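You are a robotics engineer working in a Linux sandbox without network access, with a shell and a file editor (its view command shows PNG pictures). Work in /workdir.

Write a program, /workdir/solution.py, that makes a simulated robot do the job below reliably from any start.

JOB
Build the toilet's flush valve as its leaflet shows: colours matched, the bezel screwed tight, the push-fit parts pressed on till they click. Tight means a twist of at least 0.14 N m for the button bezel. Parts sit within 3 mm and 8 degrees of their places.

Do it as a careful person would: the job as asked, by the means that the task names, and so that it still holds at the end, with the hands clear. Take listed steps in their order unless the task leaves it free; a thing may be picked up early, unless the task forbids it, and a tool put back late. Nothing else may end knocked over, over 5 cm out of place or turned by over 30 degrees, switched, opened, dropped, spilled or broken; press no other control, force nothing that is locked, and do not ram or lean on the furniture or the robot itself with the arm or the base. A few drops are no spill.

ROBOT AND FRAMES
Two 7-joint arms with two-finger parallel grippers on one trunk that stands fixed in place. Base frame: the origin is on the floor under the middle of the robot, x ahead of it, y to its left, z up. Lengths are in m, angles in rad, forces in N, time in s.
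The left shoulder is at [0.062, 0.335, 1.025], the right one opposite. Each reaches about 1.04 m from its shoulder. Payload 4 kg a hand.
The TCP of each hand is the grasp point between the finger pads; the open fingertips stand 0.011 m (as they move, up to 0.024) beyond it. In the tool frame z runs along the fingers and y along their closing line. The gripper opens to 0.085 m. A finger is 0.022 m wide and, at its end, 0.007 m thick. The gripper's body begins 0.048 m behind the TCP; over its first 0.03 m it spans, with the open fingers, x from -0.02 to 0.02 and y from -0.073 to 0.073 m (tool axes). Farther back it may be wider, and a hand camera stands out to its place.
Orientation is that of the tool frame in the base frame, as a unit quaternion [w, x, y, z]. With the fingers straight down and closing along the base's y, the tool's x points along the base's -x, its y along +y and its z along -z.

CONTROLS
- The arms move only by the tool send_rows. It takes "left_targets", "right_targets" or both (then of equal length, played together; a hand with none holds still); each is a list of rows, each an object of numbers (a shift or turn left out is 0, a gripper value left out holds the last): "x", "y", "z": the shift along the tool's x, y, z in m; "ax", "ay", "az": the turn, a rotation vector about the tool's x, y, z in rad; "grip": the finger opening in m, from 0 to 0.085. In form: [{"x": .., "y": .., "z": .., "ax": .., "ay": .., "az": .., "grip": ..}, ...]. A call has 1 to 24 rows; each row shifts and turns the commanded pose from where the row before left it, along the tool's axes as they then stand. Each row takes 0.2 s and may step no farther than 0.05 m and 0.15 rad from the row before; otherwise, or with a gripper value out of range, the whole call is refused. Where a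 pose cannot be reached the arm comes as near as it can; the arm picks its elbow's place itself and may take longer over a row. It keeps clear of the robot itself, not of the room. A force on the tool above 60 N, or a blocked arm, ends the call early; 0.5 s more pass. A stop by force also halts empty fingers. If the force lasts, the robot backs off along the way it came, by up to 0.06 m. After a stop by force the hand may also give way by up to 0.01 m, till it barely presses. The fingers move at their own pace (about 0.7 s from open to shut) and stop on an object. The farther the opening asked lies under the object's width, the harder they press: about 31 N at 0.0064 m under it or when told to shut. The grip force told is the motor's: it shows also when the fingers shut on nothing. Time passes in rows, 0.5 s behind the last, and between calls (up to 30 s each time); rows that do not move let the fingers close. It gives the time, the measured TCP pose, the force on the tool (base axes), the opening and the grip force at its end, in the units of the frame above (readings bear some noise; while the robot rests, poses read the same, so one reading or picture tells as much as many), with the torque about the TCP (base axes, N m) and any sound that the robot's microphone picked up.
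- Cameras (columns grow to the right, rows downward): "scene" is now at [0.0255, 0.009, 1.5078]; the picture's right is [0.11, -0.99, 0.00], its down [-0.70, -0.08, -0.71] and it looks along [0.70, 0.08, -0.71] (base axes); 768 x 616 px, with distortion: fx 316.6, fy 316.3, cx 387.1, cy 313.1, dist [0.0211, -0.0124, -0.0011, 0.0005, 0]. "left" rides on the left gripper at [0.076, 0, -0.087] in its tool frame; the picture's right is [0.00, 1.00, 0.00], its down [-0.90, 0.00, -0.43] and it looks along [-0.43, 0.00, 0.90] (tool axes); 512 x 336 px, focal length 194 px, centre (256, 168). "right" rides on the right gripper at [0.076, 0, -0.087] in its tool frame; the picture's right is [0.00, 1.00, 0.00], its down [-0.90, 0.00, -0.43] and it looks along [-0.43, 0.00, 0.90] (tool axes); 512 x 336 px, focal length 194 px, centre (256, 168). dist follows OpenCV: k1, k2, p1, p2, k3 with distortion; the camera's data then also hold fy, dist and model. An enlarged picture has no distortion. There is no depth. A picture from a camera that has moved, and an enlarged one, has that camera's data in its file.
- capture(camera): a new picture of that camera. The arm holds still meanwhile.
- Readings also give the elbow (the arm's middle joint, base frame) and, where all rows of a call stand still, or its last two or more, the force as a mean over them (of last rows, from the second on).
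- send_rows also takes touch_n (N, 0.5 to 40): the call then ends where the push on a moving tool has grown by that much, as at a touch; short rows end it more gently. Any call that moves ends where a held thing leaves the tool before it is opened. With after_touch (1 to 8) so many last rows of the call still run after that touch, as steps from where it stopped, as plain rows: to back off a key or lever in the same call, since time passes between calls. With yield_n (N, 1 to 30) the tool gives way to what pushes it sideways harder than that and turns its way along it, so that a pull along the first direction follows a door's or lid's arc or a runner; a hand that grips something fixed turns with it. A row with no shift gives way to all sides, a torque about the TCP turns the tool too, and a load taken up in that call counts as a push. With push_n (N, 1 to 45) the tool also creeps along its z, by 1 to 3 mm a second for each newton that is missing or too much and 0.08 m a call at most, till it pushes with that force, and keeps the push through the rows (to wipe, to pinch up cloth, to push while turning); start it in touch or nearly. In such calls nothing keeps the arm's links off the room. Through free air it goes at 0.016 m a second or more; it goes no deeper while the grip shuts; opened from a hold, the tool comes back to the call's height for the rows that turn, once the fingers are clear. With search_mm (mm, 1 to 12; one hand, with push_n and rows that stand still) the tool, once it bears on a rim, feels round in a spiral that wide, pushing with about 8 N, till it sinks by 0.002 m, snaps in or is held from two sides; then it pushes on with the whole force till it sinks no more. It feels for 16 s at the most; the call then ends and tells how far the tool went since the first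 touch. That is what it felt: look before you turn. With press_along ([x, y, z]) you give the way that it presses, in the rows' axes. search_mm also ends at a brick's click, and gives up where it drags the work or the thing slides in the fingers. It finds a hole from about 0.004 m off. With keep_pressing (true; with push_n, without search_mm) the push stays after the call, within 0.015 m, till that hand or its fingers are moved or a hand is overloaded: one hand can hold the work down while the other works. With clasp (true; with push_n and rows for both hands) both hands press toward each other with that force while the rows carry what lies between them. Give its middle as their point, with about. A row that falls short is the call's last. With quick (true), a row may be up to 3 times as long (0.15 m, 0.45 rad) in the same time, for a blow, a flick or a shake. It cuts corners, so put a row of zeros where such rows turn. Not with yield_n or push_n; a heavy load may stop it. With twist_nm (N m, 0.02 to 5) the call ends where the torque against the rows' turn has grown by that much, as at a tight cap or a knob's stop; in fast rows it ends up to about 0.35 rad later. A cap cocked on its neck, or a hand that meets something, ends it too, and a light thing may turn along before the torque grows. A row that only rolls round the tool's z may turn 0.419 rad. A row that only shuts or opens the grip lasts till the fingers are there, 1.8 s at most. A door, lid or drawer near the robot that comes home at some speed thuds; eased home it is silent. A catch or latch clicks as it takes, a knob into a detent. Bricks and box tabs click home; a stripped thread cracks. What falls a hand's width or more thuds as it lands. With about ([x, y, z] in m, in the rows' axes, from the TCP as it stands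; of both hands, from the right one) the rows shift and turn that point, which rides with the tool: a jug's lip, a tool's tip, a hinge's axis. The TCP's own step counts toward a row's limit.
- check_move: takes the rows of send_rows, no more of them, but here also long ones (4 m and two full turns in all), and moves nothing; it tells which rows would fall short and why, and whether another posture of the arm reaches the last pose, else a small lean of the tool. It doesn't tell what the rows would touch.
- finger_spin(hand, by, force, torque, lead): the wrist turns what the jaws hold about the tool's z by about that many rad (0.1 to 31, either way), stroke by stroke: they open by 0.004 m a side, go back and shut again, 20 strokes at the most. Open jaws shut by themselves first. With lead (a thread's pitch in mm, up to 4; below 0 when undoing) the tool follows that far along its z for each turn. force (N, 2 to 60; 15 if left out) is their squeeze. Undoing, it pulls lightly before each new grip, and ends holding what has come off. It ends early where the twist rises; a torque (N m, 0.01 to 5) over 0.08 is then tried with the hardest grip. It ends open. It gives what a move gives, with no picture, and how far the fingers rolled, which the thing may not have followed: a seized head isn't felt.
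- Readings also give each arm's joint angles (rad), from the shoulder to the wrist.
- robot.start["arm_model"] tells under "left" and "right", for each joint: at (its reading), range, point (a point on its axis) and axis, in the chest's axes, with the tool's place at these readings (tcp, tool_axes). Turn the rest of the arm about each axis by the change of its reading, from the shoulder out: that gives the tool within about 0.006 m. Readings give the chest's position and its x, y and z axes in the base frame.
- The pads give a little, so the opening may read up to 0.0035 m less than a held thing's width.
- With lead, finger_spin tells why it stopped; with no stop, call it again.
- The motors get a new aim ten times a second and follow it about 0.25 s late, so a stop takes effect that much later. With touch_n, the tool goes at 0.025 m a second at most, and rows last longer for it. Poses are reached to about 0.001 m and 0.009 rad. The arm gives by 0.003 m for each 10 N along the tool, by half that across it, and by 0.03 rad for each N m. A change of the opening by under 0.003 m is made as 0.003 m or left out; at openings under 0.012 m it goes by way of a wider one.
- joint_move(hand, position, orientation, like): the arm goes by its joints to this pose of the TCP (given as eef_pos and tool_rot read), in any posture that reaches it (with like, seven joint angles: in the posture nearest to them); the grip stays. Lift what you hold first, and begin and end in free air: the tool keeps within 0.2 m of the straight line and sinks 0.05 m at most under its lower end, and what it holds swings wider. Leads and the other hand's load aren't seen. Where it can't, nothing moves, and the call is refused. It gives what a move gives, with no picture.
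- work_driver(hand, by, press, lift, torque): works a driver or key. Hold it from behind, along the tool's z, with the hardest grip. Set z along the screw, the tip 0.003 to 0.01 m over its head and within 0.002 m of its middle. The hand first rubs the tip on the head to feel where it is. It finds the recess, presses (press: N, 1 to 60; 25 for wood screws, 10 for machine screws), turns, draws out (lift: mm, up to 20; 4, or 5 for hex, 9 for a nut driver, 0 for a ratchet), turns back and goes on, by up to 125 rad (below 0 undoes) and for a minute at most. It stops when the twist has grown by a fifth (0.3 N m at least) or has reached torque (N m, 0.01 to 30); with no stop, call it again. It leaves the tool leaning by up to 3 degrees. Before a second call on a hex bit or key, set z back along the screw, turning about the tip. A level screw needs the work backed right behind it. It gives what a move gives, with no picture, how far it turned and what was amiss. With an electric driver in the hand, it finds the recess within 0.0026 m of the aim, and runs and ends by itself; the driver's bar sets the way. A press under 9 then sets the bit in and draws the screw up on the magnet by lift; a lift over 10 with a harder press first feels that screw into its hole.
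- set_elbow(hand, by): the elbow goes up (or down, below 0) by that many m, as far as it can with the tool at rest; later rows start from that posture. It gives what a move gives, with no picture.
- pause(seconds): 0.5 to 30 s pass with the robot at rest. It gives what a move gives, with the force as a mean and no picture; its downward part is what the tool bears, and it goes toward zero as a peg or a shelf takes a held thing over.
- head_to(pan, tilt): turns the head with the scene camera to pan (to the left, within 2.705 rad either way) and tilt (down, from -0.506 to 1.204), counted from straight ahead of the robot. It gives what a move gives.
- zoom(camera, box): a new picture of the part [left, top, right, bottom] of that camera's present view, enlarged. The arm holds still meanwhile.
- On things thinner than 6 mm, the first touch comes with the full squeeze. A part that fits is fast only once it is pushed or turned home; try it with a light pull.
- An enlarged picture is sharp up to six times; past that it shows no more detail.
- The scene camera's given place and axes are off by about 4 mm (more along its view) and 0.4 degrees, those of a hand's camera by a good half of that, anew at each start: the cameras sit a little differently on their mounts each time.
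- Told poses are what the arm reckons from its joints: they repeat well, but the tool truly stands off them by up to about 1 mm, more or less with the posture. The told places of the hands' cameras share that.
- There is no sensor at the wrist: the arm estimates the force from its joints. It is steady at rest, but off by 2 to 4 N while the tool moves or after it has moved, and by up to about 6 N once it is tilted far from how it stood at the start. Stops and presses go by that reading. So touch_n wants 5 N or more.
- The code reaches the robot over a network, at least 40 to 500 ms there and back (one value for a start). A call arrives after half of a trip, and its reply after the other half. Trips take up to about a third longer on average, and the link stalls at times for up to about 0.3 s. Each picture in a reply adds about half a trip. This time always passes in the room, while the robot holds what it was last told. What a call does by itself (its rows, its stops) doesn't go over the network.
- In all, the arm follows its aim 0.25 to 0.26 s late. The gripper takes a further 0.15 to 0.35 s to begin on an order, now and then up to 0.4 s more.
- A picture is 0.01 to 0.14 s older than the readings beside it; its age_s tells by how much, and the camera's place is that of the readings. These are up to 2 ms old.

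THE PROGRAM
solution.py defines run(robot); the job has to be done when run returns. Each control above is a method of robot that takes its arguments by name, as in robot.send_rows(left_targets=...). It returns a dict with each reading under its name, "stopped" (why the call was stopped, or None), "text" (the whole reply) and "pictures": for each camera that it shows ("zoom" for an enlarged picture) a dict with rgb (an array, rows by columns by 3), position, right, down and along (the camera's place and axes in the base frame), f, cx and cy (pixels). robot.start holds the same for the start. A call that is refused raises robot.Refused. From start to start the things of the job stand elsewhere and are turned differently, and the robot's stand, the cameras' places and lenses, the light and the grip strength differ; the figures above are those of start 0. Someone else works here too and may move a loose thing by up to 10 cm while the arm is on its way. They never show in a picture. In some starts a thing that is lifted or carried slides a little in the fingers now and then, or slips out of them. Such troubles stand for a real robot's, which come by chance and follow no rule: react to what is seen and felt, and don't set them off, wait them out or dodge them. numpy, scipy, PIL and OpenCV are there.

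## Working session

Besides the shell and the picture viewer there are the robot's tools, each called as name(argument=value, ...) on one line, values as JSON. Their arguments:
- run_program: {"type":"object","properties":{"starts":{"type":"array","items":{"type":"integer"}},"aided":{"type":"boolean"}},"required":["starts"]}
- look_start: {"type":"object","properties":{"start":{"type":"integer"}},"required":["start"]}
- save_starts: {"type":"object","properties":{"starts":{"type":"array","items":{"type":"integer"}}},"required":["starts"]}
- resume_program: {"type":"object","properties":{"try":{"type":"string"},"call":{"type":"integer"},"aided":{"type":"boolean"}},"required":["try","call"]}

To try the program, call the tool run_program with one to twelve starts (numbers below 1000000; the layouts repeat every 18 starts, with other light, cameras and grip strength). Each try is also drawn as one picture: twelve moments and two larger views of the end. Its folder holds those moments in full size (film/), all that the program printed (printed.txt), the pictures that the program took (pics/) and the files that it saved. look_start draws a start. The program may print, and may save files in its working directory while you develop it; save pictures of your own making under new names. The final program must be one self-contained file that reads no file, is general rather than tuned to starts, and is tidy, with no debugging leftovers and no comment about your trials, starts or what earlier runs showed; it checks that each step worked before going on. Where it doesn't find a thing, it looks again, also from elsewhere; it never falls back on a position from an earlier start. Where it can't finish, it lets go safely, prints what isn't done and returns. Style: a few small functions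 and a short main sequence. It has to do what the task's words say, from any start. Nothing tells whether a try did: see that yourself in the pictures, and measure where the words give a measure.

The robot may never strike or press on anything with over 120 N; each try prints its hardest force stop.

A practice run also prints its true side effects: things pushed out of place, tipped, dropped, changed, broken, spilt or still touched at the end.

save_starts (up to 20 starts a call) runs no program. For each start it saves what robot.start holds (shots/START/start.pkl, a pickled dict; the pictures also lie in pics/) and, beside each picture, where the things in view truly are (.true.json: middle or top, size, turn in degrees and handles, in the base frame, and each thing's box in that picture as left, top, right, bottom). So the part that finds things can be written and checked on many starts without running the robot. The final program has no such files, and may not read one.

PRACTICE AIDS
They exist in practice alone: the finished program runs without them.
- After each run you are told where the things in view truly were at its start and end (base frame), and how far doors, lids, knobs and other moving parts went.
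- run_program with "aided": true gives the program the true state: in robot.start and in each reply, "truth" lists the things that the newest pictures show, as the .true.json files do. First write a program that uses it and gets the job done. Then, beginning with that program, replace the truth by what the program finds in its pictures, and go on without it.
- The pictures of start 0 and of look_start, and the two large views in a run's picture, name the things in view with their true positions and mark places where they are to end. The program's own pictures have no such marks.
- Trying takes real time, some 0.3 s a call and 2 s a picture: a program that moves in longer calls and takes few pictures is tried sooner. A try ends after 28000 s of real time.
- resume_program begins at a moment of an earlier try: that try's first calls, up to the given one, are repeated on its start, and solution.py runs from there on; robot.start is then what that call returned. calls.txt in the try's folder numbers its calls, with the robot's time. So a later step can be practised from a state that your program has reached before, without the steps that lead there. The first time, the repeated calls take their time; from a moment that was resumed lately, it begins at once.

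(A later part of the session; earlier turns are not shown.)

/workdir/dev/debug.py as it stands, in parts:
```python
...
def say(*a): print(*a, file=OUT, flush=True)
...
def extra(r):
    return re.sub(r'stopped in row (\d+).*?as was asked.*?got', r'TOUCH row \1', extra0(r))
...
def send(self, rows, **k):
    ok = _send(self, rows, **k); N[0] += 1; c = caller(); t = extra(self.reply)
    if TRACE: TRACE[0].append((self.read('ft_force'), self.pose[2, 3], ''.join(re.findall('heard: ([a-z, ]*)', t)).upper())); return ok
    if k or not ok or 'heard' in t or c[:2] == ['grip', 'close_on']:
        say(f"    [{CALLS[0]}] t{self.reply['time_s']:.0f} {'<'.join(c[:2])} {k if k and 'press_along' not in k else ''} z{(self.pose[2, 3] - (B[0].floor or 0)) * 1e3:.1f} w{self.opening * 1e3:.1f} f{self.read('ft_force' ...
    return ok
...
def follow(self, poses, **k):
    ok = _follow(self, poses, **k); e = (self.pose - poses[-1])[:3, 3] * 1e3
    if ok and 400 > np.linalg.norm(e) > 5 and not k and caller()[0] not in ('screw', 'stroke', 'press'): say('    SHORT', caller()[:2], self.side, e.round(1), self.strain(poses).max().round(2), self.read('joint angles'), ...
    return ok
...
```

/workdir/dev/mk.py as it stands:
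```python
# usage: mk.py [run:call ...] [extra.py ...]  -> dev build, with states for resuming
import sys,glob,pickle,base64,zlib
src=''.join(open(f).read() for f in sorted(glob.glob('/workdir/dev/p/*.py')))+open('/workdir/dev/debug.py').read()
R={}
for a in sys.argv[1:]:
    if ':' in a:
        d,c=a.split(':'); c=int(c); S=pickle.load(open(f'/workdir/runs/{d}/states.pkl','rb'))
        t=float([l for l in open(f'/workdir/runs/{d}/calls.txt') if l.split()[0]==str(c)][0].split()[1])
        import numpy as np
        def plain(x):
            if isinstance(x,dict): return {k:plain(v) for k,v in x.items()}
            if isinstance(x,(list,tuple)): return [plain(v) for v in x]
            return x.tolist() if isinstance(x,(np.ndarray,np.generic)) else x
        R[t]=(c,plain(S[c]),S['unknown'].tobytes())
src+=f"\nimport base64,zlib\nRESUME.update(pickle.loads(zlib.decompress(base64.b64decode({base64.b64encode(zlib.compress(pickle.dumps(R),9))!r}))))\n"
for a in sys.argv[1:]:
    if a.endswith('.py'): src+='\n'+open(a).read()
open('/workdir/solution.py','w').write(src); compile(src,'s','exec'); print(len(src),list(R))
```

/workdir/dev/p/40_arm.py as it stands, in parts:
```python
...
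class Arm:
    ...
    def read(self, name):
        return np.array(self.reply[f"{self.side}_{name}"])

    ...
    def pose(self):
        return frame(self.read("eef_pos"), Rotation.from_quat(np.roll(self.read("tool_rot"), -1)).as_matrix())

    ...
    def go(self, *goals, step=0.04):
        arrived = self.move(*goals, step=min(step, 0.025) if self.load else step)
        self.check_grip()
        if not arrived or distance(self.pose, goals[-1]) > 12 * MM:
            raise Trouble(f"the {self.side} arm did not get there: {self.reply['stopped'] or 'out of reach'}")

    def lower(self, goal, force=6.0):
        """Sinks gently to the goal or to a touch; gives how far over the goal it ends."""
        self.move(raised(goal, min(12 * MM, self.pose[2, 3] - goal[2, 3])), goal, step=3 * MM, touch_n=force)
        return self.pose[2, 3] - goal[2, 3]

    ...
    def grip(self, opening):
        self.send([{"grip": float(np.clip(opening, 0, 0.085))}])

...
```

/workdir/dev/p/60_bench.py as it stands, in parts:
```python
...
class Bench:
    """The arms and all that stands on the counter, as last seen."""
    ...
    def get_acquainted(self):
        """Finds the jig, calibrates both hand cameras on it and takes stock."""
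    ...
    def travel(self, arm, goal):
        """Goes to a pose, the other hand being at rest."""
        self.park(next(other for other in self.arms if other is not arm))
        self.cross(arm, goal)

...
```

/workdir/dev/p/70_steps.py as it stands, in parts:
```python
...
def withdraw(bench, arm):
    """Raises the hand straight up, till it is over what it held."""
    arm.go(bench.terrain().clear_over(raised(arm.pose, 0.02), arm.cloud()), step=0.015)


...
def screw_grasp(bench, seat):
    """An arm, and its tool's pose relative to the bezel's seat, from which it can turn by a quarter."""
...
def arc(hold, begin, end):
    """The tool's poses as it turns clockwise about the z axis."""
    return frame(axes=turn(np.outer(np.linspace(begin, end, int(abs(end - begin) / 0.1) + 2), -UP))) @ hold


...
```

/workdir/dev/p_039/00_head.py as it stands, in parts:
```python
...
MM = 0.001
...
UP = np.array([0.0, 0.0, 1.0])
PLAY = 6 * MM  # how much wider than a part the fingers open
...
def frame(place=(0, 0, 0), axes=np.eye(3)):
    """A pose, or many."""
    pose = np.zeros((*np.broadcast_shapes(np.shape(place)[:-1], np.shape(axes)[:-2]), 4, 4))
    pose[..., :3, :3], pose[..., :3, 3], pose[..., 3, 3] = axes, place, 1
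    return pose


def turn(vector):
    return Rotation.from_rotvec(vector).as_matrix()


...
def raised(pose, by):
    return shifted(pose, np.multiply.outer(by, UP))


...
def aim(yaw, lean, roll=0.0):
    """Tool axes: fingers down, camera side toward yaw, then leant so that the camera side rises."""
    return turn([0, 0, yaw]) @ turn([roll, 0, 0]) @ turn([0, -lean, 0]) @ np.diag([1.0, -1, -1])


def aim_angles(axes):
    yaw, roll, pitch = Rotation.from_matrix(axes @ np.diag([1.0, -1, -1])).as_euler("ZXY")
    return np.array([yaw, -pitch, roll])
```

```bash
cd /workdir; sed 's/  */ /g' runs/042_start5/log.txt | cut -c1-190
```

```text
(0, 0, -2) at [-0.1 0.1 -2.1] f [-1.5 -0.3 0. ] tq [ 0.07 -0.09 -0.06] []
(0, 0, -2) at [ 0.2 0.1 -2.6] f [-0.2 0. 2.6] tq [ 0.06 -0.12 0.04] []
(0, 0, -2) at [ 0.8 0.1 -4.7] f [ 0.9 1. -2.2] tq [0.12 0.14 0.13] []
(0, 0, -2) at [ 0.4 0.3 -5.7] f [ 2. -0.3 -0.4] tq [ 0.19 -0.01 -0.02] []
(0, 0, -2) at [ 0.4 0.6 -8.7] f [ 0.9 0.8 -0.8] tq [ 0.18 -0.03 -0.07] []
(0, 0, -2) at [ 0.4 0.6 -8.8] f [0. 1.5 2.9] tq [ 0.21 0.03 -0.06] []
(0, 0, -2) at [ 0.4 0.6 -8.8] f [-0.4 1.8 5.9] tq [ 0.22 0. -0.05] []
(0, 0, -2) at [ 0.3 0.6 -8.8] f [1. 1.3 6.8] tq [ 0.21 0.03 -0.08] []
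 [('e cage', [0.588, -0.032, 0.908], 157.0, 0), ('e head', [0.588, -0.032, 0.967], 119.0, 0), (' bezel', [0.588, -0.032, 0.985], 179.0, 0)]
(0, 0, 2) at [ 0.3 0.6 -8.8] f [-0.3 1.7 5.7] tq [ 0.19 0.01 -0.06] []
(0, 0, 2) at [ 0.3 0.6 -8.8] f [1.6 0.6 2.8] tq [ 0.15 -0.02 -0.07] []
(0, 0, 2) at [ 0.4 0.6 -8.8] f [0.5 0.8 0.6] tq [ 0.12 -0.06 -0.05] []
(0, 0, 2) at [ 0.3 0.6 -8.8] f [ 2.4 -0.4 -2.3] tq [ 0.11 -0.14 -0.07] []
(0, 0, 2) at [ 0.2 0.1 -4.7] f [-0.9 2.5 -1. ] tq [ 0.38 -0.01 0.04] []
(0, 0, 2) at [-0.1 0.5 -4.9] f [-0.7 -0.7 -0.5] tq [-0.05 0.04 0.03] []
(0, 0, 2) at [-0.1 -0.1 -1.8] f [-1.4 -0.5 0.1] tq [-0.01 -0.07 0.04] []
(0, 0, 2) at [0. 0. 0.5] f [-1.8 -1.2 -0.2] tq [ 0.09 -0.09 -0.05] []
 [('e cage', [0.588, -0.032, 0.908], 157.0, 0), ('e head', [0.588, -0.032, 0.967], 119.0, 0), (' bezel', [0.588, -0.032, 0.995], 179.0, 0)]
(0, 0, -2) at [ 0.1 -0.3 -2.3] f [-1.4 -0.7 -0.1] tq [ 0.13 -0.2 -0.02] []
(0, 0, -2) at [ 0. -0.1 -2.8] f [-1.3 -0.4 1.9] tq [ 0.22 -0.16 0. ] []
(0, 0, -2) at [-0.3 0.4 -6.1] f [-0.9 -2.1 0.8] tq [ 0.24 -0.03 0.17] []
(0, 0, -2) at [-0.2 0.5 -7.3] f [-1.6 -1.9 1.2] tq [ 0.33 -0.15 0.15] []
(0, 0, -2) at [-0.1 0.8 -8.7] f [-1.6 -1.7 3.4] tq [ 0.33 -0.1 0.07] []
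(0, 0, -2) at [-0.1 0.8 -8.7] f [-1.8 -1.4 6.4] tq [ 0.34 -0.07 0.08] []
(0, 0, -2) at [-0.1 0.8 -8.7] f [-2.3 -0.8 9.1] tq [ 0.37 -0.01 0.07] []
(0, 0, -2) at [-0.2 0.8 -8.7] f [-2.6 -0.2 11.9] tq [0.39 0.07 0.06] []
 [('e cage', [0.588, -0.032, 0.908], 157.0, 0), ('e head', [0.588, -0.032, 0.967], 119.0, 0), (' bezel', [0.588, -0.032, 0.985], 179.0, 0)]
(0, 0, 2) at [-0.1 0.8 -8.7] f [-2.3 -0.8 9. ] tq [0.33 0. 0.07] []
(0, 0, 2) at [-0.1 0.8 -8.7] f [-1.9 -1.3 6.4] tq [ 0.29 -0.03 0.09] []
(0, 0, 2) at [-0.1 0.8 -8.7] f [-1.4 -1.8 4.1] tq [ 0.26 -0.08 0.09] []
(0, 0, 2) at [ 0.2 0.2 -7.7] f [-1.7 -0.4 -0.5] tq [ 0.29 -0.12 0.1 ] []
(0, 0, 2) at [ 0. 0.2 -5.3] f [-1.1 -2.5 -0.6] tq [ 0.36 -0.1 0.07] []
(0, 0, 2) at [ 0.2 0.2 -3.5] f [-0.3 -2.6 -1.3] tq [ 0.44 0.07 -0.05] []
(0, 0, 2) at [ 0.2 0. -1.2] f [-0.8 -3. -1.2] tq [ 0.31 0.01 -0.03] []
(0, 0, 2) at [-0.1 0. 0.9] f [-0.5 -3.2 -1.2] tq [ 0.35 -0.06 0.04] []
 [('e cage', [0.588, -0.032, 0.908], 157.0, 0), ('e head', [0.588, -0.032, 0.967], 119.0, 0), (' bezel', [0.588, -0.032, 0.995], 179.0, 0)]
```

```bash
cd /workdir; cat > dev/exp6.py <<'EOF'

def _run(robot):
    bench = Bench(robot); bench.get_acquainted()
    seat = frame(bench.built['bezel'].pose[:3, 3] + 3 * MM * UP)
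    arm, hold, width = screw_grasp(bench, seat)
    bench.travel(arm, raised(seat @ hold, 0.035)); arm.grip(width + 2 * PLAY); arm.lower(seat @ hold)
    for gripped in 0, 1:
        arm.go(seat @ hold)
        if gripped: arm.grip(width - 8 * MM); arm.follow(np.array([hold, raised(hold, -3 * MM)]))
        for way in 1, -1:
            out = []
            for k in range(10):
                arm.follow(arc(hold, 0, way * 0.04)); arm.send([{}, {}]); out.append(float(arm.read('wrist_torque')[2].round(2)))
            T = bench.link('capture', camera=arm.side)['truth']
            say('gripped', gripped, 'way', way, out, [(t['name'][-6:], t['yaw']) for t in T if t['name'] in ('valve head', 'valve cage', 'button bezel', 'flush valve outlet')])
    arm.grip(width + 2 * PLAY); withdraw(bench, arm)
EOF
python dev/mk.py 041_start9:456 dev/exp6.py
```

```text
121720 [694.9]
```

resume_program(try="041_start9", call=456, aided=true)

```text
start 9: the program ran to its end; ended at 782 s after 97 calls; force stops 0; side effects: none; picture: runs/043_start9/film.png
truly, at the start (base frame, m): flush valve outlet middle [0.603, 0.029, 0.876], turned 73.0 degrees; seal washer middle [0.572, 0.279, 0.843], turned -89.0 degrees; lift piston middle [0.674, 0.365, 0.873], turned -89.0 degrees; blue float middle [0.596, -0.268, 0.854], turned 12.0 degrees; blue push rod middle [0.689, -0.273, 0.852], turned -118.0 degrees; green float middle [0.609, -0.2, 0.847], turned -90.0 degrees; green push rod middle [0.544, -0.38, 0.852], turned 107.0 degrees; valve cage middle [0.685, 0.438, 0.86], turned 45.0 degrees; valve head middle [0.571, 0.449, 0.849], turned -89.0 degrees; button bezel middle [0.563, 0.367, 0.841], turned 87.0 degrees; overflow tube middle [0.674, 0.28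, 0.879], turned -89.0 degrees; overflow funnel middle [0.672, -0.22, 0.85], turned -28.0 degrees; float stop middle [0.552, -0.215, 0.838], turned -90.0 degrees; float stop middle [0.589, -0.131, 0.834], turned 116.0 degrees; large flush button middle [0.675, -0.399, 0.842], turned -79.0 degrees; small flush button middle [0.611, -0.375, 0.842], turned -114.0 degrees
truly, at the end (base frame, m): flush valve outlet middle [0.604, 0.029, 0.876], turned 73.0 degrees; lift piston middle [0.604, 0.028, 0.904], turned -126.0 degrees; blue float middle [0.596, -0.268, 0.854], turned 12.0 degrees; blue push rod middle [0.689, -0.273, 0.852], turned -118.0 degrees; green float middle [0.609, -0.2, 0.847], turned -90.0 degrees; green push rod middle [0.544, -0.38, 0.852], turned 107.0 degrees; valve cage middle [0.604, 0.029, 0.908], turned 69.0 degrees; valve head middle [0.603, 0.028, 0.967], turned 77.0 degrees; button bezel middle [0.603, 0.028, 0.979], turned 79.0 degrees; overflow tube middle [0.674, 0.28, 0.879], turned -89.0 degrees; overflow funnel middle [0.672, -0.22, 0.85], turned -28.0 degrees; float stop middle [0.552, -0.215, 0.838], turned -90.0 degrees; float stop middle [0.589, -0.131, 0.834], turned 116.0 degrees; large flush button middle [0.675, -0.399, 0.842], turned -79.0 degrees; small flush button middle [0.611, -0.375, 0.842], turned -114.0 degrees; silver ring middle [0.78, -0.04, 0.832], turned -90.0 degrees
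MB 213 cpu 3 pics 0 last
```

```bash
cd /workdir; sed 's/  */ /g' runs/043_start9/log.txt | cut -c1-230
```

```text
 [463] t704 lower<_run {'touch_n': 6.0} z167.1 w69.1 f[ 0.5 -1.6 0.8] tq0.29 
gripped 0 way 1 [0.04, -0.01, 0.03, 0.33, 0.32, 0.06, 0.13, 0.25, 0.11, -0.08] [('outlet', 73.0), ('e cage', 72.0), ('e head', 73.0), (' bezel', 79.0)]
gripped 0 way -1 [0.05, 0.0, 0.15, 0.07, 0.0, -0.1, 0.28, 0.03, 0.1, 0.12] [('outlet', 73.0), ('e cage', 72.0), ('e head', 73.0), (' bezel', 79.0)]
 [524] t757 _run<run z167.5 w57.2 f[-0.7 -0.9 5.9] tq0.28 heard: pop
gripped 1 way 1 [0.03, 0.3, 0.18, 0.32, 0.28, 0.17, 0.27, 0.22, 0.14, 0.33] [('outlet', 73.0), ('e cage', 69.0), ('e head', 55.0), (' bezel', 56.0)]
gripped 1 way -1 [0.27, 0.19, -0.03, 0.11, 0.02, 0.05, -0.15, 0.03, 0.1, 0.2] [('outlet', 73.0), ('e cage', 69.0), ('e head', 77.0), (' bezel', 79.0)]
 [552] t781 grip<_run z167.4 w69.1 f[ 1.5 -0.4 0.4] tq0.22 heard: snap
```

```bash
cd /workdir; ls dev dev/*.md *.md 2>/dev/null | head -60; grep -l "finger_spin" runs/*/calls.txt | head -20
```

```text
dev:
absent.py
base0.py
base1.py
cases.py
collect.py
collect2.py
collect3.py
collect4.py
debug.py
ed.py
exp1.py
exp2.py
exp3.py
exp4.py
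exp5.py
exp6.py
lib.py
m8.pkl
meas.py
mk.py
mont.py
p
p_030
p_032
p_039
showp.py
runs/010_start8/calls.txt
```

```bash
cd /workdir; ls runs | tr '\n' ' '; echo; ls runs/010_start8; cut -c1-260 runs/010_start8/printed.txt | tail -40
```

```text
002_start1 003_start0 004_start8 005_start1 006_start8 007_start8 008_start8 009_start8 010_start8 011_start8 012_start8 013_start8 014_start8 015_start8 016_start8 017_start8 018_start8 019_start8 020_start0 020_start15 020_start5 021_start24 021_start30 021_start34 021_start35 022_start0 022_start10 022_start16 022_start5 022_start6 022_start9 023_start0 023_start10 023_start14 023_start16 023_start5 023_start6 023_start9 024_start1 024_start14 024_start8 025_start14 025_start8 026_start1 026_start14 026_start8 027_start8 028_start14 029_start1 029_start14 029_start3 029_start8 030_start1 030_start14 030_start3 030_start8 031_start3 032_start0 032_start1 032_start14 032_start3 032_start6 033_start3 034_start3 035_start3 036_start1 037_start1 038_start1 039_start14 039_start4 039_start5 039_start6 040_start14 041_start0 041_start10 041_start17 041_start9 042_start5 043_start9 
calls.txt
film
film.png
pics
pics.pkl
printed.txt
solution.py
chest position: [0.0001, -0.0, 1.0248]
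chest axes: [[1.0, 0.0, 0.0], [0.0, 1.0, 0.0], [0.0, 0.0, 1.0]]
head pan, tilt: [0.182, 0.628]
heard: snap
fingers rolled: 13.09
strokes: 5
   truth button bezel [0.631, 0.126, 0.98] -101.0 0 [0.971, 0.989]
   truth valve head [0.631, 0.126, 0.967] -129.0 0 [0.95, 0.984]
   truth valve cage [0.631, 0.126, 0.908] -120.0 0 [0.858, 0.958]
   truth flush valve outlet [0.631, 0.126, 0.876] -87.0 0 [0.828, 0.925]
spin           t=296.9 p=[0.6313, 0.1262, 0.9999] a=[-36.1  -0.    0.8] F=[0.9, 1.8, 0.0] M=[-0.21, 0.2, 0.11] w=0.0713 g=0.0 fingers rolled: 3.368 | strokes: 4 | stopped: the twist at the wrist rose to the torque asked for
time_s: 296.9
left_eef_pos: [0.6313, 0.1262, 0.9999]
left_tool_rot: [-0.007, 0.951, -0.31, 0.002]
left_ft_force: [0.9, 1.8, 0.0]
left_mean force: [0.9, 1.82, 0.01]
left_wrist_torque: [-0.21, 0.2, 0.11]
left_width: 0.0713
left_grasp_force: 0.0
left_joint angles: [0.311, 0.768, -0.096, 0.864, 0.082, 1.508, 0.244]
left_elbow: [0.34, 0.2459, 1.328]
right_eef_pos: [0.5647, -0.0399, 1.015]
right_tool_rot: [0.397, -0.492, 0.727, 0.269]
right_ft_force: [0.0, -0.1, -1.7]
right_mean force: [-0.17, -0.18, -1.72]
right_wrist_torque: [0.21, -0.16, -0.24]
right_width: 0.0853
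right_grasp_force: 0.0
right_joint angles: [-0.393, 0.581, -0.742, 1.869, -1.119, 0.494, -1.162]
right_elbow: [0.268, -0.4241, 1.3788]
chest position: [0.0001, -0.0, 1.0248]
chest axes: [[1.0, 0.0, 0.0], [0.0, 1.0, 0.0], [0.0, 0.0, 1.0]]
head pan, tilt: [0.182, 0.628]
fingers rolled: 3.368
strokes: 4
stopped: the twist at the wrist rose to the torque asked for
   truth button bezel [0.631, 0.126, 0.979] 55.0 0 [0.97, 0.988]
   truth valve head [0.631, 0.126, 0.967] -131.0 0 [0.95, 0.984]
   truth valve cage [0.631, 0.126, 0.908] -121.0 0 [0.858, 0.958]
   truth flush valve outlet [0.631, 0.126, 0.876] -87.0 0 [0.828, 0.925]
```

```bash
cd /workdir; grep -n "finger_spin" runs/010_start8/solution.py | cut -c1-200; for r in 010 011 012 013 014; do echo "## $r"; grep -v "^left_\|^right_\|^chest\|^head pan\|^time_s\|outlet\|^fingers\|^strokes" runs/${r}_start8/printed.txt | sed 's/  */ /g; s/\[0\.[0-9]*, 0\.[0-9]*\]$//' | cut -c1-200 | tail -14; done
```

```text
117:            L.do('finger_spin',hand='left',by=25,force=15,torque=0.2,lead=2.0); L.say('spin'); print(L.r['text'])
## 010
stopped: it has come off its thread and is still held
 truth button bezel [0.631, 0.127, 0.985] -71.0 0 
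 truth valve head [0.631, 0.126, 0.967] -99.0 0 
 truth valve cage [0.631, 0.126, 0.908] -120.0 0 
spin t=261.2 p=[0.631, 0.1265, 1.0003] a=[166.4 -0.5 -0.6] F=[1.1, 1.0, -0.4] M=[-0.02, 0.21, -0.05] w=0.0713 g=0.0 heard: snap | fingers rolled: 13.09 | strokes: 5
heard: snap
 truth button bezel [0.631, 0.126, 0.98] -101.0 0 
 truth valve head [0.631, 0.126, 0.967] -129.0 0 
 truth valve cage [0.631, 0.126, 0.908] -120.0 0 
spin t=296.9 p=[0.6313, 0.1262, 0.9999] a=[-36.1 -0. 0.8] F=[0.9, 1.8, 0.0] M=[-0.21, 0.2, 0.11] w=0.0713 g=0.0 fingers rolled: 3.368 | strokes: 4 | stopped: the twist at the wrist rose to the torque 
stopped: the twist at the wrist rose to the torque asked for
 truth button bezel [0.631, 0.126, 0.979] 55.0 0 
 truth valve head [0.631, 0.126, 0.967] -131.0 0 
 truth valve cage [0.631, 0.126, 0.908] -121.0 0 
## 011
SHORT[-0.5 -0.5 -4.8] t=268.1 p=[0.6306, 0.1256, 0.9946] a=[68.8 -0.1 0.1] F=[1.0, 1.2, -0.2] M=[-0.17, 0.17, 0.0] w=0.0685 g=0.1 
turn 0.20 t=275.3 p=[0.6309, 0.1267, 0.9991] a=[-40.6 0.4 -0.1] F=[0.8, -2.2, 4.7] M=[-0.1, 0.1, -0.07] w=0.0573 g=18.0 
SHORT[-0.5 1.2 -4.3] t=281.3 p=[0.6306, 0.1273, 0.9949] a=[69.1 0.1 -0.2] F=[-0.3, 0.1, 0.6] M=[0.0, -0.05, -0.01] w=0.0685 g=0.1 
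turn 0.20 t=286.8 p=[0.6311, 0.1261, 0.9988] a=[-40.4 0.4 0.2] F=[1.5, 1.8, 6.3] M=[-0.17, 0.03, -0.01] w=0.0575 g=17.9 
SHORT[-1.3 -0.8 -4.6] t=292.8 p=[0.6298, 0.1253, 0.9943] a=[68.9 -0.3 0. ] F=[0.2, 1.5, -0.8] M=[-0.21, 0.07, -0.01] w=0.068 g=0.1 
turn 0.20 t=300.2 p=[0.6318, 0.1255, 0.9983] a=[-40.2 0.3 0.2] F=[-0.7, 1.3, 6.0] M=[-0.17, 0.11, 0.01] w=0.058 g=18.4 
SHORT[-0.3 0.4 -4. ] t=306.0 p=[0.6308, 0.1265, 0.9943] a=[69. -0.1 0.2] F=[0.6, 0.1, -0.2] M=[-0.06, 0.14, -0.11] w=0.068 g=0.1 
turn 0.20 t=311.6 p=[0.6305, 0.1261, 0.9977] a=[11.5 0.2 -0.1] F=[1.0, 1.1, 0.2] M=[-0.27, 0.18, 0.04] w=0.058 g=18.1 stopped in row 8 (left hand): the torque grew by the amount asked; the commanded p
turn 0.30 t=320.2 p=[0.6312, 0.1259, 0.9973] a=[21.6 0.5 0.1] F=[-0.1, 1.8, 1.5] M=[-0.25, 0.04, -0.2] w=0.0568 g=18.1 stopped in row 7 (left hand): the torque grew by the amount asked; the commanded 
turn 0.40 t=327.8 p=[0.6316, 0.1263, 0.9981] a=[63.9 -0.5 0. ] F=[0.3, 1.8, 0.4] M=[-0.17, 0.07, -0.03] w=0.0568 g=17.1 stopped in row 3 (left hand): the torque grew by the amount asked; the commanded
turn 0.50 t=334.4 p=[0.6308, 0.1254, 0.9978] a=[60.5 0.2 -0.3] F=[1.0, 0.8, -1.1] M=[-0.07, 0.25, -0.18] w=0.0573 g=17.0 stopped in row 3 (left hand): the torque grew by the amount asked; the commande
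turn 0.70 t=345.1 p=[0.6307, 0.1264, 0.9891] a=[-39.6 0.2 0.3] F=[0.2, 2.5, 7.6] M=[-0.06, 0.07, 0.17] w=0.0575 g=20.6 
SHORT[-0.8 -0.4 -4.3] t=351.1 p=[0.6303, 0.1257, 0.9848] a=[68.4 0. 0. ] F=[0.9, 0.3, -0.7] M=[-0.06, 0.19, 0.05] w=0.068 g=0.1 
turn 0.70 t=355.4 p=[0.631, 0.1257, 0.9962] a=[42.2 -0. -0.1] F=[-0.6, 0.8, -0.3] M=[-0.11, -0.04, -0.15] w=0.0573 g=18.1 stopped in row 4 (left hand): the torque grew by the amount asked; the command
## 012
turn t=246.7 p=[0.6294, 0.1293, 1.0024] a=[-62.7 14.3 0.5] F=[-1.1, 2.0, 6.8] M=[-0.14, 0.15, -0.02] w=0.0573 g=18.3 
SHORT[ 0.9 0.4 -3.4] t=252.4 p=[0.6293, 0.1254, 1.0032] a=[23.1 14.1 0. ] F=[1.2, 1.3, 0.8] M=[-0.05, 0.02, -0.05] w=0.0685 g=0.0 
turn t=258.3 p=[0.6297, 0.1292, 1.0021] a=[-63.2 14.3 -0.1] F=[-1.2, 2.0, 4.3] M=[-0.15, -0.15, 0.13] w=0.0573 g=17.8 
SHORT[-0.8 0.8 -3.3] t=263.7 p=[0.6276, 0.1258, 1.0028] a=[23.3 13.8 -0. ] F=[-1.3, 0.7, 1.0] M=[-0.13, -0.08, -0.09] w=0.0685 g=0.1 
turn t=270.2 p=[0.6301, 0.1285, 1.0015] a=[-63.2 14.4 0.2] F=[-0.4, 1.6, 7.5] M=[-0.33, 0.31, 0.03] w=0.0575 g=17.8 
SHORT[ 0.1 -0.4 -4.3] t=275.6 p=[0.6285, 0.1246, 1.0013] a=[23.2 14.4 -0. ] F=[0.7, 0.8, -0.2] M=[-0.1, 0.16, 0.07] w=0.068 g=0.1 
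turn t=281.3 p=[0.63, 0.1287, 1.0017] a=[-63.1 14.4 -0.2] F=[-0.6, -1.5, 5.8] M=[0.13, -0.1, -0.01] w=0.058 g=18.1 
SHORT[-0.5 0.4 -3.6] t=286.8 p=[0.6279, 0.1254, 1.0016] a=[22.8 14.1 0.3] F=[-0.4, 0.6, -0.1] M=[-0.02, -0.09, -0.1] w=0.068 g=0.1 
turn t=292.8 p=[0.6299, 0.1291, 1.0009] a=[-63.2 14.6 -0.2] F=[0.0, 0.0, 5.2] M=[-0.19, 0.13, -0.07] w=0.058 g=18.4 
turn t=304.1 p=[0.6295, 0.1293, 1.0002] a=[-63.4 14.6 0.2] F=[0.8, 0.1, 4.8] M=[0.0, 0.24, 0.0] w=0.0575 g=18.1 
turn t=315.6 p=[0.6297, 0.1285, 0.9999] a=[-62.8 14.4 0.2] F=[-0.1, 1.6, 5.9] M=[-0.07, 0.38, -0.09] w=0.0568 g=18.5 
SHORT[-0.1 0.9 -3.6] t=321.4 p=[0.6283, 0.1259, 1.0001] a=[22.7 14.3 -0.1] F=[0.3, 0.3, 0.2] M=[0.01, 0.01, -0.06] w=0.0685 g=0.1 
turn t=327.3 p=[0.6297, 0.1287, 0.9986] a=[-62.8 14.3 0.2] F=[-0.5, 1.9, 6.5] M=[-0.26, 0.22, 0.03] w=0.0575 g=18.5 
SHORT[-0.2 -0.8 -3.9] t=332.7 p=[0.6282, 0.1242, 0.9993] a=[23.4 14. 0.2] F=[0.6, -0.3, -0.7] M=[0.06, 0.11, -0.05] w=0.0676 g=0.1 
## 013
 truth float stop10 [0.671, -0.149, 0.838] -27.0 0 
 truth float stop11 [0.582, -0.149, 0.838] 51.0 0 
 truth float stop12 [0.671, -0.149, 0.838] -27.0 0 
 truth float stop13 [0.582, -0.149, 0.838] 51.0 0 
 truth valve fittings tray [0.625, -0.253, 0.84] -92.0 0 
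 truth float stop14 [0.671, -0.149, 0.838] -27.0 0 
 truth float stop15 [0.582, -0.149, 0.838] 51.0 0 
 truth float stop16 [0.671, -0.149, 0.838] -27.0 0 
 truth float stop17 [0.582, -0.149, 0.838] 51.0 0 
 truth valve body tray [0.623, 0.412, 0.838] -85.0 0 
 truth float stop18 [0.671, -0.149, 0.838] -27.0 0 
 truth float stop19 [0.582, -0.149, 0.838] 51.0 0 
 truth float stop20 [0.671, -0.149, 0.838] -27.0 0 
 truth float stop21 [0.582, -0.149, 0.838] 51.0 0 
## 014
push8 t=548.8 p=[0.633, 0.1318, 1.0242] a=[68.2 20.4 -0.3] F=[-1.2, -3.4, 8.3] M=[0.41, 0.06, 0.05] w=0.0248 g=25.6 
 above seat 3.8349359548046635
push14 t=551.0 p=[0.6332, 0.1313, 1.0224] a=[68. 20.5 -0.7] F=[-0.2, -2.1, 12.9] M=[0.14, 0.08, -0.02] w=0.0248 g=25.4 heard: pop
 above seat 2.0572624971626485
push20 t=553.2 p=[0.6331, 0.1313, 1.0223] a=[68. 21. -0.8] F=[-1.4, -3.2, 20.0] M=[0.1, 0.13, -0.01] w=0.0248 g=25.5 
 above seat 2.0075764430729226
push26 t=555.3 p=[0.6336, 0.1318, 1.0217] a=[68.1 21.5 -1.1] F=[-3.2, -4.6, 25.5] M=[0.16, 0.09, -0.04] w=0.0248 g=25.9 
 above seat 1.4723182975104887
push32 t=557.5 p=[0.6334, 0.1314, 1.0104] a=[68.1 21.4 -0.7] F=[-5.2, -4.4, 27.0] M=[0.11, 0.07, -0.11] w=0.0248 g=26.3 heard: snap
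 above seat -9.854565661007175
open t=560.6 p=[0.6339, 0.131, 1.0111] a=[68.1 21.4 -0.6] F=[-3.4, -0.9, -1.3] M=[0.11, -0.28, -0.18] w=0.0328 g=0.0 
SHORT[ -0.4 0.9 -29. ] t=561.9 p=[0.6335, 0.1319, 1.0321] a=[68. 19.8 0.1] F=[-1.3, -1.6, -1.0] M=[0.18, -0.04, 0.0] w=0.0328 g=0.0 
up t=563.0 p=[0.6335, 0.1318, 1.0323] a=[68. 19.8 0.1] F=[-1.0, -1.6, -1.8] M=[0.22, -0.04, -0.01] w=0.0328 g=0.1 
 truth large flush button [0.636, 0.136, 0.996] 75.0 11 [0.984, 1.009]
```

```bash
cd /workdir; cat > dev/exp6.py <<'EOF'

def _run(robot):
    bench = Bench(robot); bench.get_acquainted()
    seat = frame(bench.built['bezel'].pose[:3, 3] + 3 * MM * UP)
    arm, hold, width = screw_grasp(bench, seat)
    bench.travel(arm, raised(seat @ hold, 0.035)); arm.grip(width + 2 * PLAY); arm.lower(seat @ hold)
    def truth(): return [(t['name'][-6:], t['yaw']) for t in bench.link('capture', camera=arm.side)['truth'] if t['name'] in ('valve head', 'valve cage', 'button bezel', 'flush valve outlet')]
    def turning(tw):
        p = arm.pose; poses = frame(axes=turn(np.outer(np.arange(25) * 0.01, -UP))) @ hold
        ok = arm.follow(poses, twist_nm=tw); say('twist', tw, 'ran' if ok else 'STOPPED', 'tool turned', np.degrees(aim_angles(p[:3, :3])[0] - aim_angles(arm.pose[:3, :3])[0]).round(1), truth())
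    for tw in 0.05, 0.1, 0.14:
        arm.go(seat @ hold); turning(tw)
    for tw in 0.1, 0.14, 0.2, 0.25, 0.3, 0.4, 0.5:
        arm.go(seat @ hold); arm.grip(width - 8 * MM); arm.follow(np.array([hold, raised(hold, -3 * MM)]))
        turning(tw); arm.grip(width + 2 * PLAY); say('   released', truth())
    withdraw(bench, arm)
EOF
python dev/mk.py 041_start9:456 dev/exp6.py
```

```text
121898 [694.9]
```

resume_program(try="041_start9", call=456, aided=true)

```text
start 9: the program ran to its end; ended at 771 s after 66 calls; force stops 0; side effects: none; picture: runs/044_start9/film.png
truly, at the start (base frame, m): flush valve outlet middle [0.603, 0.029, 0.876], turned 73.0 degrees; seal washer middle [0.572, 0.279, 0.843], turned -89.0 degrees; lift piston middle [0.674, 0.365, 0.873], turned -89.0 degrees; blue float middle [0.596, -0.268, 0.854], turned 12.0 degrees; blue push rod middle [0.689, -0.273, 0.852], turned -118.0 degrees; green float middle [0.609, -0.2, 0.847], turned -90.0 degrees; green push rod middle [0.544, -0.38, 0.852], turned 107.0 degrees; valve cage middle [0.685, 0.438, 0.86], turned 45.0 degrees; valve head middle [0.571, 0.449, 0.849], turned -89.0 degrees; button bezel middle [0.563, 0.367, 0.841], turned 87.0 degrees; overflow tube middle [0.674, 0.28, 0.879], turned -89.0 degrees; overflow funnel middle [0.672, -0.22, 0.85], turned -28.0 degrees; float stop middle [0.552, -0.215, 0.838], turned -90.0 degrees; float stop middle [0.589, -0.131, 0.834], turned 116.0 degrees; large flush button middle [0.675, -0.399, 0.842], turned -79.0 degrees; small flush button middle [0.611, -0.375, 0.842], turned -114.0 degrees
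truly, at the end (base frame, m): flush valve outlet middle [0.603, 0.029, 0.876], turned 73.0 degrees; lift piston middle [0.604, 0.028, 0.904], turned -126.0 degrees; blue float middle [0.596, -0.268, 0.854], turned 12.0 degrees; blue push rod middle [0.689, -0.273, 0.852], turned -118.0 degrees; green float middle [0.609, -0.2, 0.847], turned -90.0 degrees; green push rod middle [0.544, -0.38, 0.852], turned 107.0 degrees; valve cage middle [0.603, 0.029, 0.908], turned 66.0 degrees; valve head middle [0.603, 0.029, 0.967], turned 38.0 degrees; button bezel middle [0.603, 0.029, 0.979], turned 44.0 degrees; overflow tube middle [0.674, 0.28, 0.879], turned -89.0 degrees; overflow funnel middle [0.672, -0.22, 0.85], turned -28.0 degrees; float stop middle [0.552, -0.215, 0.838], turned -90.0 degrees; float stop middle [0.589, -0.131, 0.834], turned 116.0 degrees; large flush button middle [0.675, -0.399, 0.842], turned -79.0 degrees; small flush button middle [0.611, -0.375, 0.842], turned -114.0 degrees; silver ring middle [0.78, -0.04, 0.832], turned -90.0 degrees
MB 213 cpu 3 pics 0 last
```

```bash
cd /workdir; sed 's/  */ /g' runs/044_start9/log.txt | cut -c1-200
```

```text
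 [463] t704 lower<_run {'touch_n': 6.0} z167.1 w69.1 f[ 0.5 -1.4 1. ] tq0.48 
 [465] t706 turning<_run {'twist_nm': 0.05} z167.2 w69.1 f[ 1. -1. 0.2] tq0.18 stopped in row 3 (left hand): the torque grew by the amount asked; the commanded pose is now the measured one
twist 0.05 STOPPED tool turned 0.5 [('outlet', 73.0), ('e cage', 72.0), ('e head', 73.0), (' bezel', 79.0)]
 [468] t711 turning<_run {'twist_nm': 0.1} z167.0 w69.1 f[ 1.1 -0.5 1.2] tq-0.11 stopped in row 14 (left hand): the torque grew by the amount asked; the commanded pose is now the measured one
twist 0.1 STOPPED tool turned 6.5 [('outlet', 73.0), ('e cage', 72.0), ('e head', 73.0), (' bezel', 79.0)]
 [471] t713 turning<_run {'twist_nm': 0.14} z166.8 w69.1 f[ 0.9 -1.4 -0.2] tq0.24 stopped in row 3 (left hand): the torque grew by the amount asked; the commanded pose is now the measured one
twist 0.14 STOPPED tool turned 0.4 [('outlet', 73.0), ('e cage', 72.0), ('e head', 73.0), (' bezel', 79.0)]
 [476] t717 turning<_run {'twist_nm': 0.1} z167.4 w57.2 f[ 1. -0.2 -1.2] tq0.06 stopped in row 2 (left hand): the torque grew by the amount asked; the commanded pose is now the measured one
twist 0.1 STOPPED tool turned 0.3 [('outlet', 73.0), ('e cage', 72.0), ('e head', 73.0), (' bezel', 79.0)]
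 released [('outlet', 73.0), ('e cage', 72.0), ('e head', 73.0), (' bezel', 78.0)]
 [483] t723 turning<_run {'twist_nm': 0.14} z166.6 w56.7 f[ 0.1 -0.5 0. ] tq0.21 stopped in row 3 (left hand): the torque grew by the amount asked; the commanded pose is now the measured one
twist 0.14 STOPPED tool turned 0.6 [('outlet', 73.0), ('e cage', 72.0), ('e head', 72.0), (' bezel', 78.0)]
 released [('outlet', 73.0), ('e cage', 72.0), ('e head', 72.0), (' bezel', 78.0)]
 [490] t731 turning<_run {'twist_nm': 0.2} z166.7 w56.7 f[ 0.1 -0.7 0.7] tq0.18 stopped in row 6 (left hand): the torque grew by the amount asked; the commanded pose is now the measured one
twist 0.2 STOPPED tool turned 2.1 [('outlet', 73.0), ('e cage', 72.0), ('e head', 70.0), (' bezel', 76.0)]
 released [('outlet', 73.0), ('e cage', 72.0), ('e head', 70.0), (' bezel', 76.0)]
 [497] t737 turning<_run {'twist_nm': 0.25} z167.2 w57.2 f[ 1. -1. -0.5] tq0.07 stopped in row 4 (left hand): the torque grew by the amount asked; the commanded pose is now the measured one
twist 0.25 STOPPED tool turned 1.0 [('outlet', 73.0), ('e cage', 71.0), ('e head', 69.0), (' bezel', 75.0)]
 released [('outlet', 73.0), ('e cage', 71.0), ('e head', 69.0), (' bezel', 75.0)]
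 [504] t744 turning<_run {'twist_nm': 0.3} z167.5 w57.2 f[ 1.6 -1. -0.5] tq-0.06 stopped in row 8 (left hand): the torque grew by the amount asked; the commanded pose is now the measured one
twist 0.3 STOPPED tool turned 3.6 [('outlet', 73.0), ('e cage', 71.0), ('e head', 65.0), (' bezel', 71.0)]
 released [('outlet', 73.0), ('e cage', 71.0), ('e head', 65.0), (' bezel', 71.0)]
 [511] t757 turning<_run {'twist_nm': 0.4} z167.3 w57.5 f[ 0.6 -0.5 4.1] tq0.20 
twist 0.4 ran tool turned 13.8 [('outlet', 73.0), ('e cage', 69.0), ('e head', 52.0), (' bezel', 57.0)]
 released [('outlet', 73.0), ('e cage', 69.0), ('e head', 52.0), (' bezel', 58.0)]
 [518] t768 turning<_run {'twist_nm': 0.5} z163.9 w57.2 f[-1.4 -0.2 3.4] tq0.31 
twist 0.5 ran tool turned 13.6 [('outlet', 73.0), ('e cage', 66.0), ('e head', 38.0), (' bezel', 44.0)]
 released [('outlet', 73.0), ('e cage', 66.0), ('e head', 38.0), (' bezel', 44.0)]
```

```bash
cd /workdir; cat > dev/exp6.py <<'EOF'

def _run(robot):
    bench = Bench(robot); bench.get_acquainted()
    seat = frame(bench.built['bezel'].pose[:3, 3] + 3 * MM * UP)
    arm, hold, width = screw_grasp(bench, seat)
    bench.travel(arm, raised(seat @ hold, 0.035)); arm.grip(width + 2 * PLAY); arm.lower(seat @ hold)
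    def truth(): return [(t['name'][-6:], t['yaw']) for t in bench.link('capture', camera=arm.side)['truth'] if t['name'] in ('valve head', 'valve cage', 'button bezel', 'flush valve outlet')]
    def ramp_(by, n):
        p = arm.pose; q = arm.read('joint angles'); out = []
        for k in range(n):
            arm.follow(frame(axes=turn(np.outer([0, by], -UP))) @ hold)
            out.append(f"{arm.read('wrist_torque')[2]:.2f}@{np.degrees(aim_angles(p[:3, :3])[0] - aim_angles(arm.pose[:3, :3])[0]):.1f}")
        say('by', by, ' '.join(out), truth())
    arm.go(seat @ hold); ramp_(0.002, 16)
    for by, n in (0.002, 20), (-0.002, 20), (0.006, 10), (-0.006, 10):
        arm.go(seat @ hold); arm.grip(width - 8 * MM); arm.follow(np.array([hold, raised(hold, -3 * MM)])); arm.send([{}] * 3)
        say('   start', arm.read('wrist_torque')); ramp_(by, n); arm.grip(width + 2 * PLAY); say('   released', arm.read('wrist_torque'), truth())
    withdraw(bench, arm)
EOF
python dev/mk.py 041_start9:456 dev/exp6.py
```

```text
122037 [694.9]
```

resume_program(try="041_start9", call=456, aided=true)

```text
start 9: the program ran to its end; ended at 791 s after 114 calls; force stops 0; side effects: none; picture: runs/045_start9/film.png
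truly, at the start (base frame, m): flush valve outlet middle [0.603, 0.029, 0.876], turned 73.0 degrees; seal washer middle [0.572, 0.279, 0.843], turned -89.0 degrees; lift piston middle [0.674, 0.365, 0.873], turned -89.0 degrees; blue float middle [0.596, -0.268, 0.854], turned 12.0 degrees; blue push rod middle [0.689, -0.273, 0.852], turned -118.0 degrees; green float middle [0.609, -0.2, 0.847], turned -90.0 degrees; green push rod middle [0.544, -0.38, 0.852], turned 107.0 degrees; valve cage middle [0.685, 0.438, 0.86], turned 45.0 degrees; valve head middle [0.571, 0.449, 0.849], turned -89.0 degrees; button bezel middle [0.563, 0.367, 0.841], turned 87.0 degrees; overflow tube middle [0.674, 0.28, 0.879], turned -89.0 degrees; overflow funnel middle [0.672, -0.22, 0.85], turned -28.0 degrees; float stop middle [0.552, -0.215, 0.838], turned -90.0 degrees; float stop middle [0.589, -0.131, 0.834], turned 116.0 degrees; large flush button middle [0.675, -0.399, 0.842], turned -79.0 degrees; small flush button middle [0.611, -0.375, 0.842], turned -114.0 degrees
truly, at the end (base frame, m): flush valve outlet middle [0.604, 0.029, 0.876], turned 73.0 degrees; lift piston middle [0.604, 0.028, 0.904], turned -126.0 degrees; blue float middle [0.596, -0.268, 0.854], turned 12.0 degrees; blue push rod middle [0.689, -0.273, 0.852], turned -118.0 degrees; green float middle [0.609, -0.2, 0.847], turned -90.0 degrees; green push rod middle [0.544, -0.38, 0.852], turned 107.0 degrees; valve cage middle [0.604, 0.029, 0.908], turned 72.0 degrees; valve head middle [0.604, 0.029, 0.967], turned 73.0 degrees; button bezel middle [0.604, 0.029, 0.979], turned 78.0 degrees; overflow tube middle [0.674, 0.28, 0.879], turned -89.0 degrees; overflow funnel middle [0.672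, -0.22, 0.85], turned -28.0 degrees; float stop middle [0.552, -0.215, 0.838], turned -90.0 degrees; float stop middle [0.589, -0.131, 0.834], turned 116.0 degrees; large flush button middle [0.675, -0.399, 0.842], turned -79.0 degrees; small flush button middle [0.611, -0.375, 0.842], turned -114.0 degrees; silver ring middle [0.78, -0.04, 0.832], turned -90.0 degrees
MB 213 cpu 3 pics 0 last
```

```bash
cd /workdir; sed 's/  */ /g' runs/045_start9/log.txt | cut -c1-400
```

```text
 [463] t704 lower<_run {'touch_n': 6.0} z166.9 w69.1 f[ 0.4 -1.9 1.1] tq0.46 
by 0.002 0.19@0.0 0.20@-0.0 0.18@-0.0 0.16@0.6 0.15@0.6 0.17@0.6 0.18@0.6 0.15@1.1 0.14@1.0 0.14@1.1 0.13@1.1 0.15@1.1 0.11@1.5 0.11@1.5 0.13@1.5 0.13@1.5 [('outlet', 73.0), ('e cage', 72.0), ('e head', 73.0), (' bezel', 79.0)]
 start [-0.08 0.35 0.09]
by 0.002 0.13@0.1 0.04@0.1 0.06@0.1 0.13@0.6 0.13@0.6 0.11@0.6 0.05@0.6 0.04@0.6 0.14@1.0 0.14@1.0 0.12@1.0 0.22@1.1 0.16@1.2 0.16@1.2 0.16@1.2 0.20@1.4 0.19@1.4 0.20@1.6 0.19@1.9 0.17@2.1 [('outlet', 73.0), ('e cage', 72.0), ('e head', 71.0), (' bezel', 77.0)]
 released [0.1 0.23 0.05] [('outlet', 73.0), ('e cage', 72.0), ('e head', 71.0), (' bezel', 77.0)]
 start [0.16 0.08 0.22]
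by -0.002 0.22@0.0 0.23@0.0 0.20@0.0 0.22@0.0 0.23@0.0 0.06@-0.3 0.05@-0.3 0.06@-0.1 0.01@-0.6 0.02@-0.6 0.08@-0.8 0.09@-0.8 0.08@-0.8 0.10@-0.8 0.08@-1.2 0.08@-1.2 0.11@-1.5 0.07@-1.5 0.11@-1.5 0.09@-1.5 [('outlet', 73.0), ('e cage', 72.0), ('e head', 73.0), (' bezel', 79.0)]
 released [0.17 0.19 0.18] [('outlet', 73.0), ('e cage', 72.0), ('e head', 73.0), (' bezel', 79.0)]
 start [ 0.19 0.16 -0.01]
by 0.006 -0.01@0.0 0.05@0.1 0.06@0.6 0.12@0.8 0.08@1.3 0.07@1.5 0.07@1.8 0.14@2.2 0.17@2.7 0.22@3.1 [('outlet', 73.0), ('e cage', 72.0), ('e head', 69.0), (' bezel', 75.0)]
 released [-0.07 0.19 -0.05] [('outlet', 73.0), ('e cage', 72.0), ('e head', 69.0), (' bezel', 75.0)]
 start [-0.01 0.53 0.14]
by -0.006 -0.02@-0.4 -0.12@-0.6 0.04@-1.0 0.15@-1.3 0.15@-1.6 0.18@-2.0 -0.01@-2.3 -0.02@-2.7 0.02@-3.1 0.07@-3.4 [('outlet', 73.0), ('e cage', 72.0), ('e head', 73.0), (' bezel', 79.0)]
 released [0.03 0.28 0.16] [('outlet', 73.0), ('e cage', 72.0), ('e head', 73.0), (' bezel', 78.0)]
```

```bash
cd /workdir; cat > dev/exp6.py <<'EOF'

def _run(robot):
    bench = Bench(robot); bench.get_acquainted()
    seat = frame(bench.built['bezel'].pose[:3, 3] + 3 * MM * UP)
    arm, hold, width = screw_grasp(bench, seat)
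    bench.travel(arm, raised(seat @ hold, 0.035)); arm.grip(width + 2 * PLAY); arm.lower(seat @ hold)
    def truth(): return [(t['name'][-6:], t['yaw']) for t in bench.link('capture', camera=arm.side)['truth'] if t['name'] in ('valve head', 'valve cage', 'button bezel', 'flush valve outlet')]
    for by, n in (0.1, 2), (0.14, 2), (0.14, 4), (0.14, 4), (0.4, 1), (0.4, 2):
        arm.go(seat @ hold); arm.grip(width - 8 * MM); arm.follow(np.array([hold, raised(hold, -3 * MM)]))
        arm.follow(frame(axes=turn(np.outer(by * np.arange(n + 1), -UP))) @ hold, **({'quick': True} if by > 0.15 else {})); say(by, n, truth(), arm.read('wrist_torque'))
        arm.grip(width + 2 * PLAY); say('   released', arm.read('wrist_torque'), truth())
    arm.go(frame(seat[:3, 3] + 12 * MM * UP, aim(aim_angles(arm.pose[:3, :3])[0], 0)))
    for tq in 0.14, 0.2, 0.3, 0.5:
        r = bench.link('finger_spin', hand=arm.side, by=1.0, force=20, torque=tq, lead=2.0); arm.reply = r; say('spin', tq, extra(r), truth())
    withdraw(bench, arm)
EOF
python dev/mk.py 041_start9:456 dev/exp6.py
```

```text
121997 [694.9]
```

resume_program(try="041_start9", call=456, aided=true)

```text
start 9: the program ran to its end; ended at 793 s after 59 calls; force stops 0; side effects: none; picture: runs/046_start9/film.png
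truly, at the start (base frame, m): flush valve outlet middle [0.603, 0.029, 0.876], turned 73.0 degrees; seal washer middle [0.572, 0.279, 0.843], turned -89.0 degrees; lift piston middle [0.674, 0.365, 0.873], turned -89.0 degrees; blue float middle [0.596, -0.268, 0.854], turned 12.0 degrees; blue push rod middle [0.689, -0.273, 0.852], turned -118.0 degrees; green float middle [0.609, -0.2, 0.847], turned -90.0 degrees; green push rod middle [0.544, -0.38, 0.852], turned 107.0 degrees; valve cage middle [0.685, 0.438, 0.86], turned 45.0 degrees; valve head middle [0.571, 0.449, 0.849], turned -89.0 degrees; button bezel middle [0.563, 0.367, 0.841], turned 87.0 degrees; overflow tube middle [0.674, 0.28, 0.879], turned -89.0 degrees; overflow funnel middle [0.672, -0.22, 0.85], turned -28.0 degrees; float stop middle [0.552, -0.215, 0.838], turned -90.0 degrees; float stop middle [0.589, -0.131, 0.834], turned 116.0 degrees; large flush button middle [0.675, -0.399, 0.842], turned -79.0 degrees; small flush button middle [0.611, -0.375, 0.842], turned -114.0 degrees
truly, at the end (base frame, m): flush valve outlet middle [0.609, 0.027, 0.876], turned 57.0 degrees; lift piston middle [0.609, 0.027, 0.904], turned -141.0 degrees; blue float middle [0.596, -0.268, 0.854], turned 12.0 degrees; blue push rod middle [0.689, -0.273, 0.852], turned -118.0 degrees; green float middle [0.609, -0.2, 0.847], turned -90.0 degrees; green push rod middle [0.544, -0.38, 0.852], turned 107.0 degrees; valve cage middle [0.609, 0.027, 0.908], turned 38.0 degrees; valve head middle [0.609, 0.027, 0.967], turned -6.0 degrees; button bezel middle [0.609, 0.027, 0.979], turned -5.0 degrees; overflow tube middle [0.674, 0.28, 0.879], turned -89.0 degrees; overflow funnel middle [0.672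, -0.22, 0.85], turned -28.0 degrees; float stop middle [0.552, -0.215, 0.838], turned -90.0 degrees; float stop middle [0.589, -0.131, 0.834], turned 116.0 degrees; large flush button middle [0.675, -0.399, 0.842], turned -79.0 degrees; small flush button middle [0.611, -0.375, 0.842], turned -114.0 degrees; silver ring middle [0.78, -0.04, 0.832], turned -90.0 degrees
MB 215 cpu 3 pics 0 last
```

```bash
cd /workdir; sed 's/  */ /g' runs/046_start9/log.txt | cut -c1-300
```

```text
 [463] t704 lower<_run {'touch_n': 6.0} z166.8 w69.1 f[ 0.7 -1.9 0.7] tq0.25 
0.1 2 [('outlet', 73.0), ('e cage', 70.0), ('e head', 67.0), (' bezel', 68.0)] [0.31 0.19 0.29]
 released [0.27 0.19 0.18] [('outlet', 73.0), ('e cage', 70.0), ('e head', 67.0), (' bezel', 68.0)]
0.14 2 [('outlet', 73.0), ('e cage', 69.0), ('e head', 60.0), (' bezel', 61.0)] [ 0.09 -0.11 0.15]
 released [0.17 0.04 0.09] [('outlet', 73.0), ('e cage', 69.0), ('e head', 60.0), (' bezel', 61.0)]
0.14 4 [('outlet', 72.0), ('e cage', 64.0), ('e head', 46.0), (' bezel', 47.0)] [-0.01 -0.01 0.53]
 released [-0.05 0.09 0.27] [('outlet', 72.0), ('e cage', 64.0), ('e head', 46.0), (' bezel', 47.0)]
0.14 4 [('outlet', 69.0), ('e cage', 57.0), ('e head', 30.0), (' bezel', 31.0)] [-0.14 0.06 0.3 ]
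 released [0.03 0.18 0.09] [('outlet', 69.0), ('e cage', 57.0), ('e head', 30.0), (' bezel', 31.0)]
 [495] t736 _run<run {'quick': True} z166.7 w58.1 f[ 2.8 -2.9 2. ] tq0.40 
0.4 1 [('outlet', 67.0), ('e cage', 52.0), ('e head', 20.0), (' bezel', 21.0)] [ 0.23 -0.27 0.4 ]
 released [ 0.32 -0.15 0.07] [('outlet', 67.0), ('e cage', 52.0), ('e head', 19.0), (' bezel', 21.0)]
 [502] t742 _run<run {'quick': True} z165.3 w57.2 f[0.1 4.3 2.3] tq0.25 
0.4 2 [('outlet', 58.0), ('e cage', 41.0), ('e head', 1.0), (' bezel', 2.0)] [0.1 0.15 0.25]
 released [-0.03 0.19 0.16] [('outlet', 58.0), ('e cage', 41.0), ('e head', 1.0), (' bezel', 2.0)]
spin 0.14 fingers rolled: 0.0 | strokes: 2 | stopped: the twist at the wrist rose to the torque asked for [('outlet', 58.0), ('e cage', 40.0), ('e head', 0.0), (' bezel', 1.0)]
spin 0.2 fingers rolled: 0.017 | strokes: 2 | stopped: the twist at the wrist rose to the torque asked for [('outlet', 58.0), ('e cage', 40.0), ('e head', -1.0), (' bezel', 0.0)]
spin 0.3 fingers rolled: 0.035 | strokes: 2 | stopped: the twist at the wrist rose to the torque asked for [('outlet', 58.0), ('e cage', 39.0), ('e head', -3.0), (' bezel', -2.0)]
spin 0.5 fingers rolled: 0.035 | strokes: 2 | stopped: the twist at the wrist rose to the torque asked for [('outlet', 57.0), ('e cage', 38.0), ('e head', -6.0), (' bezel', -5.0)]
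```

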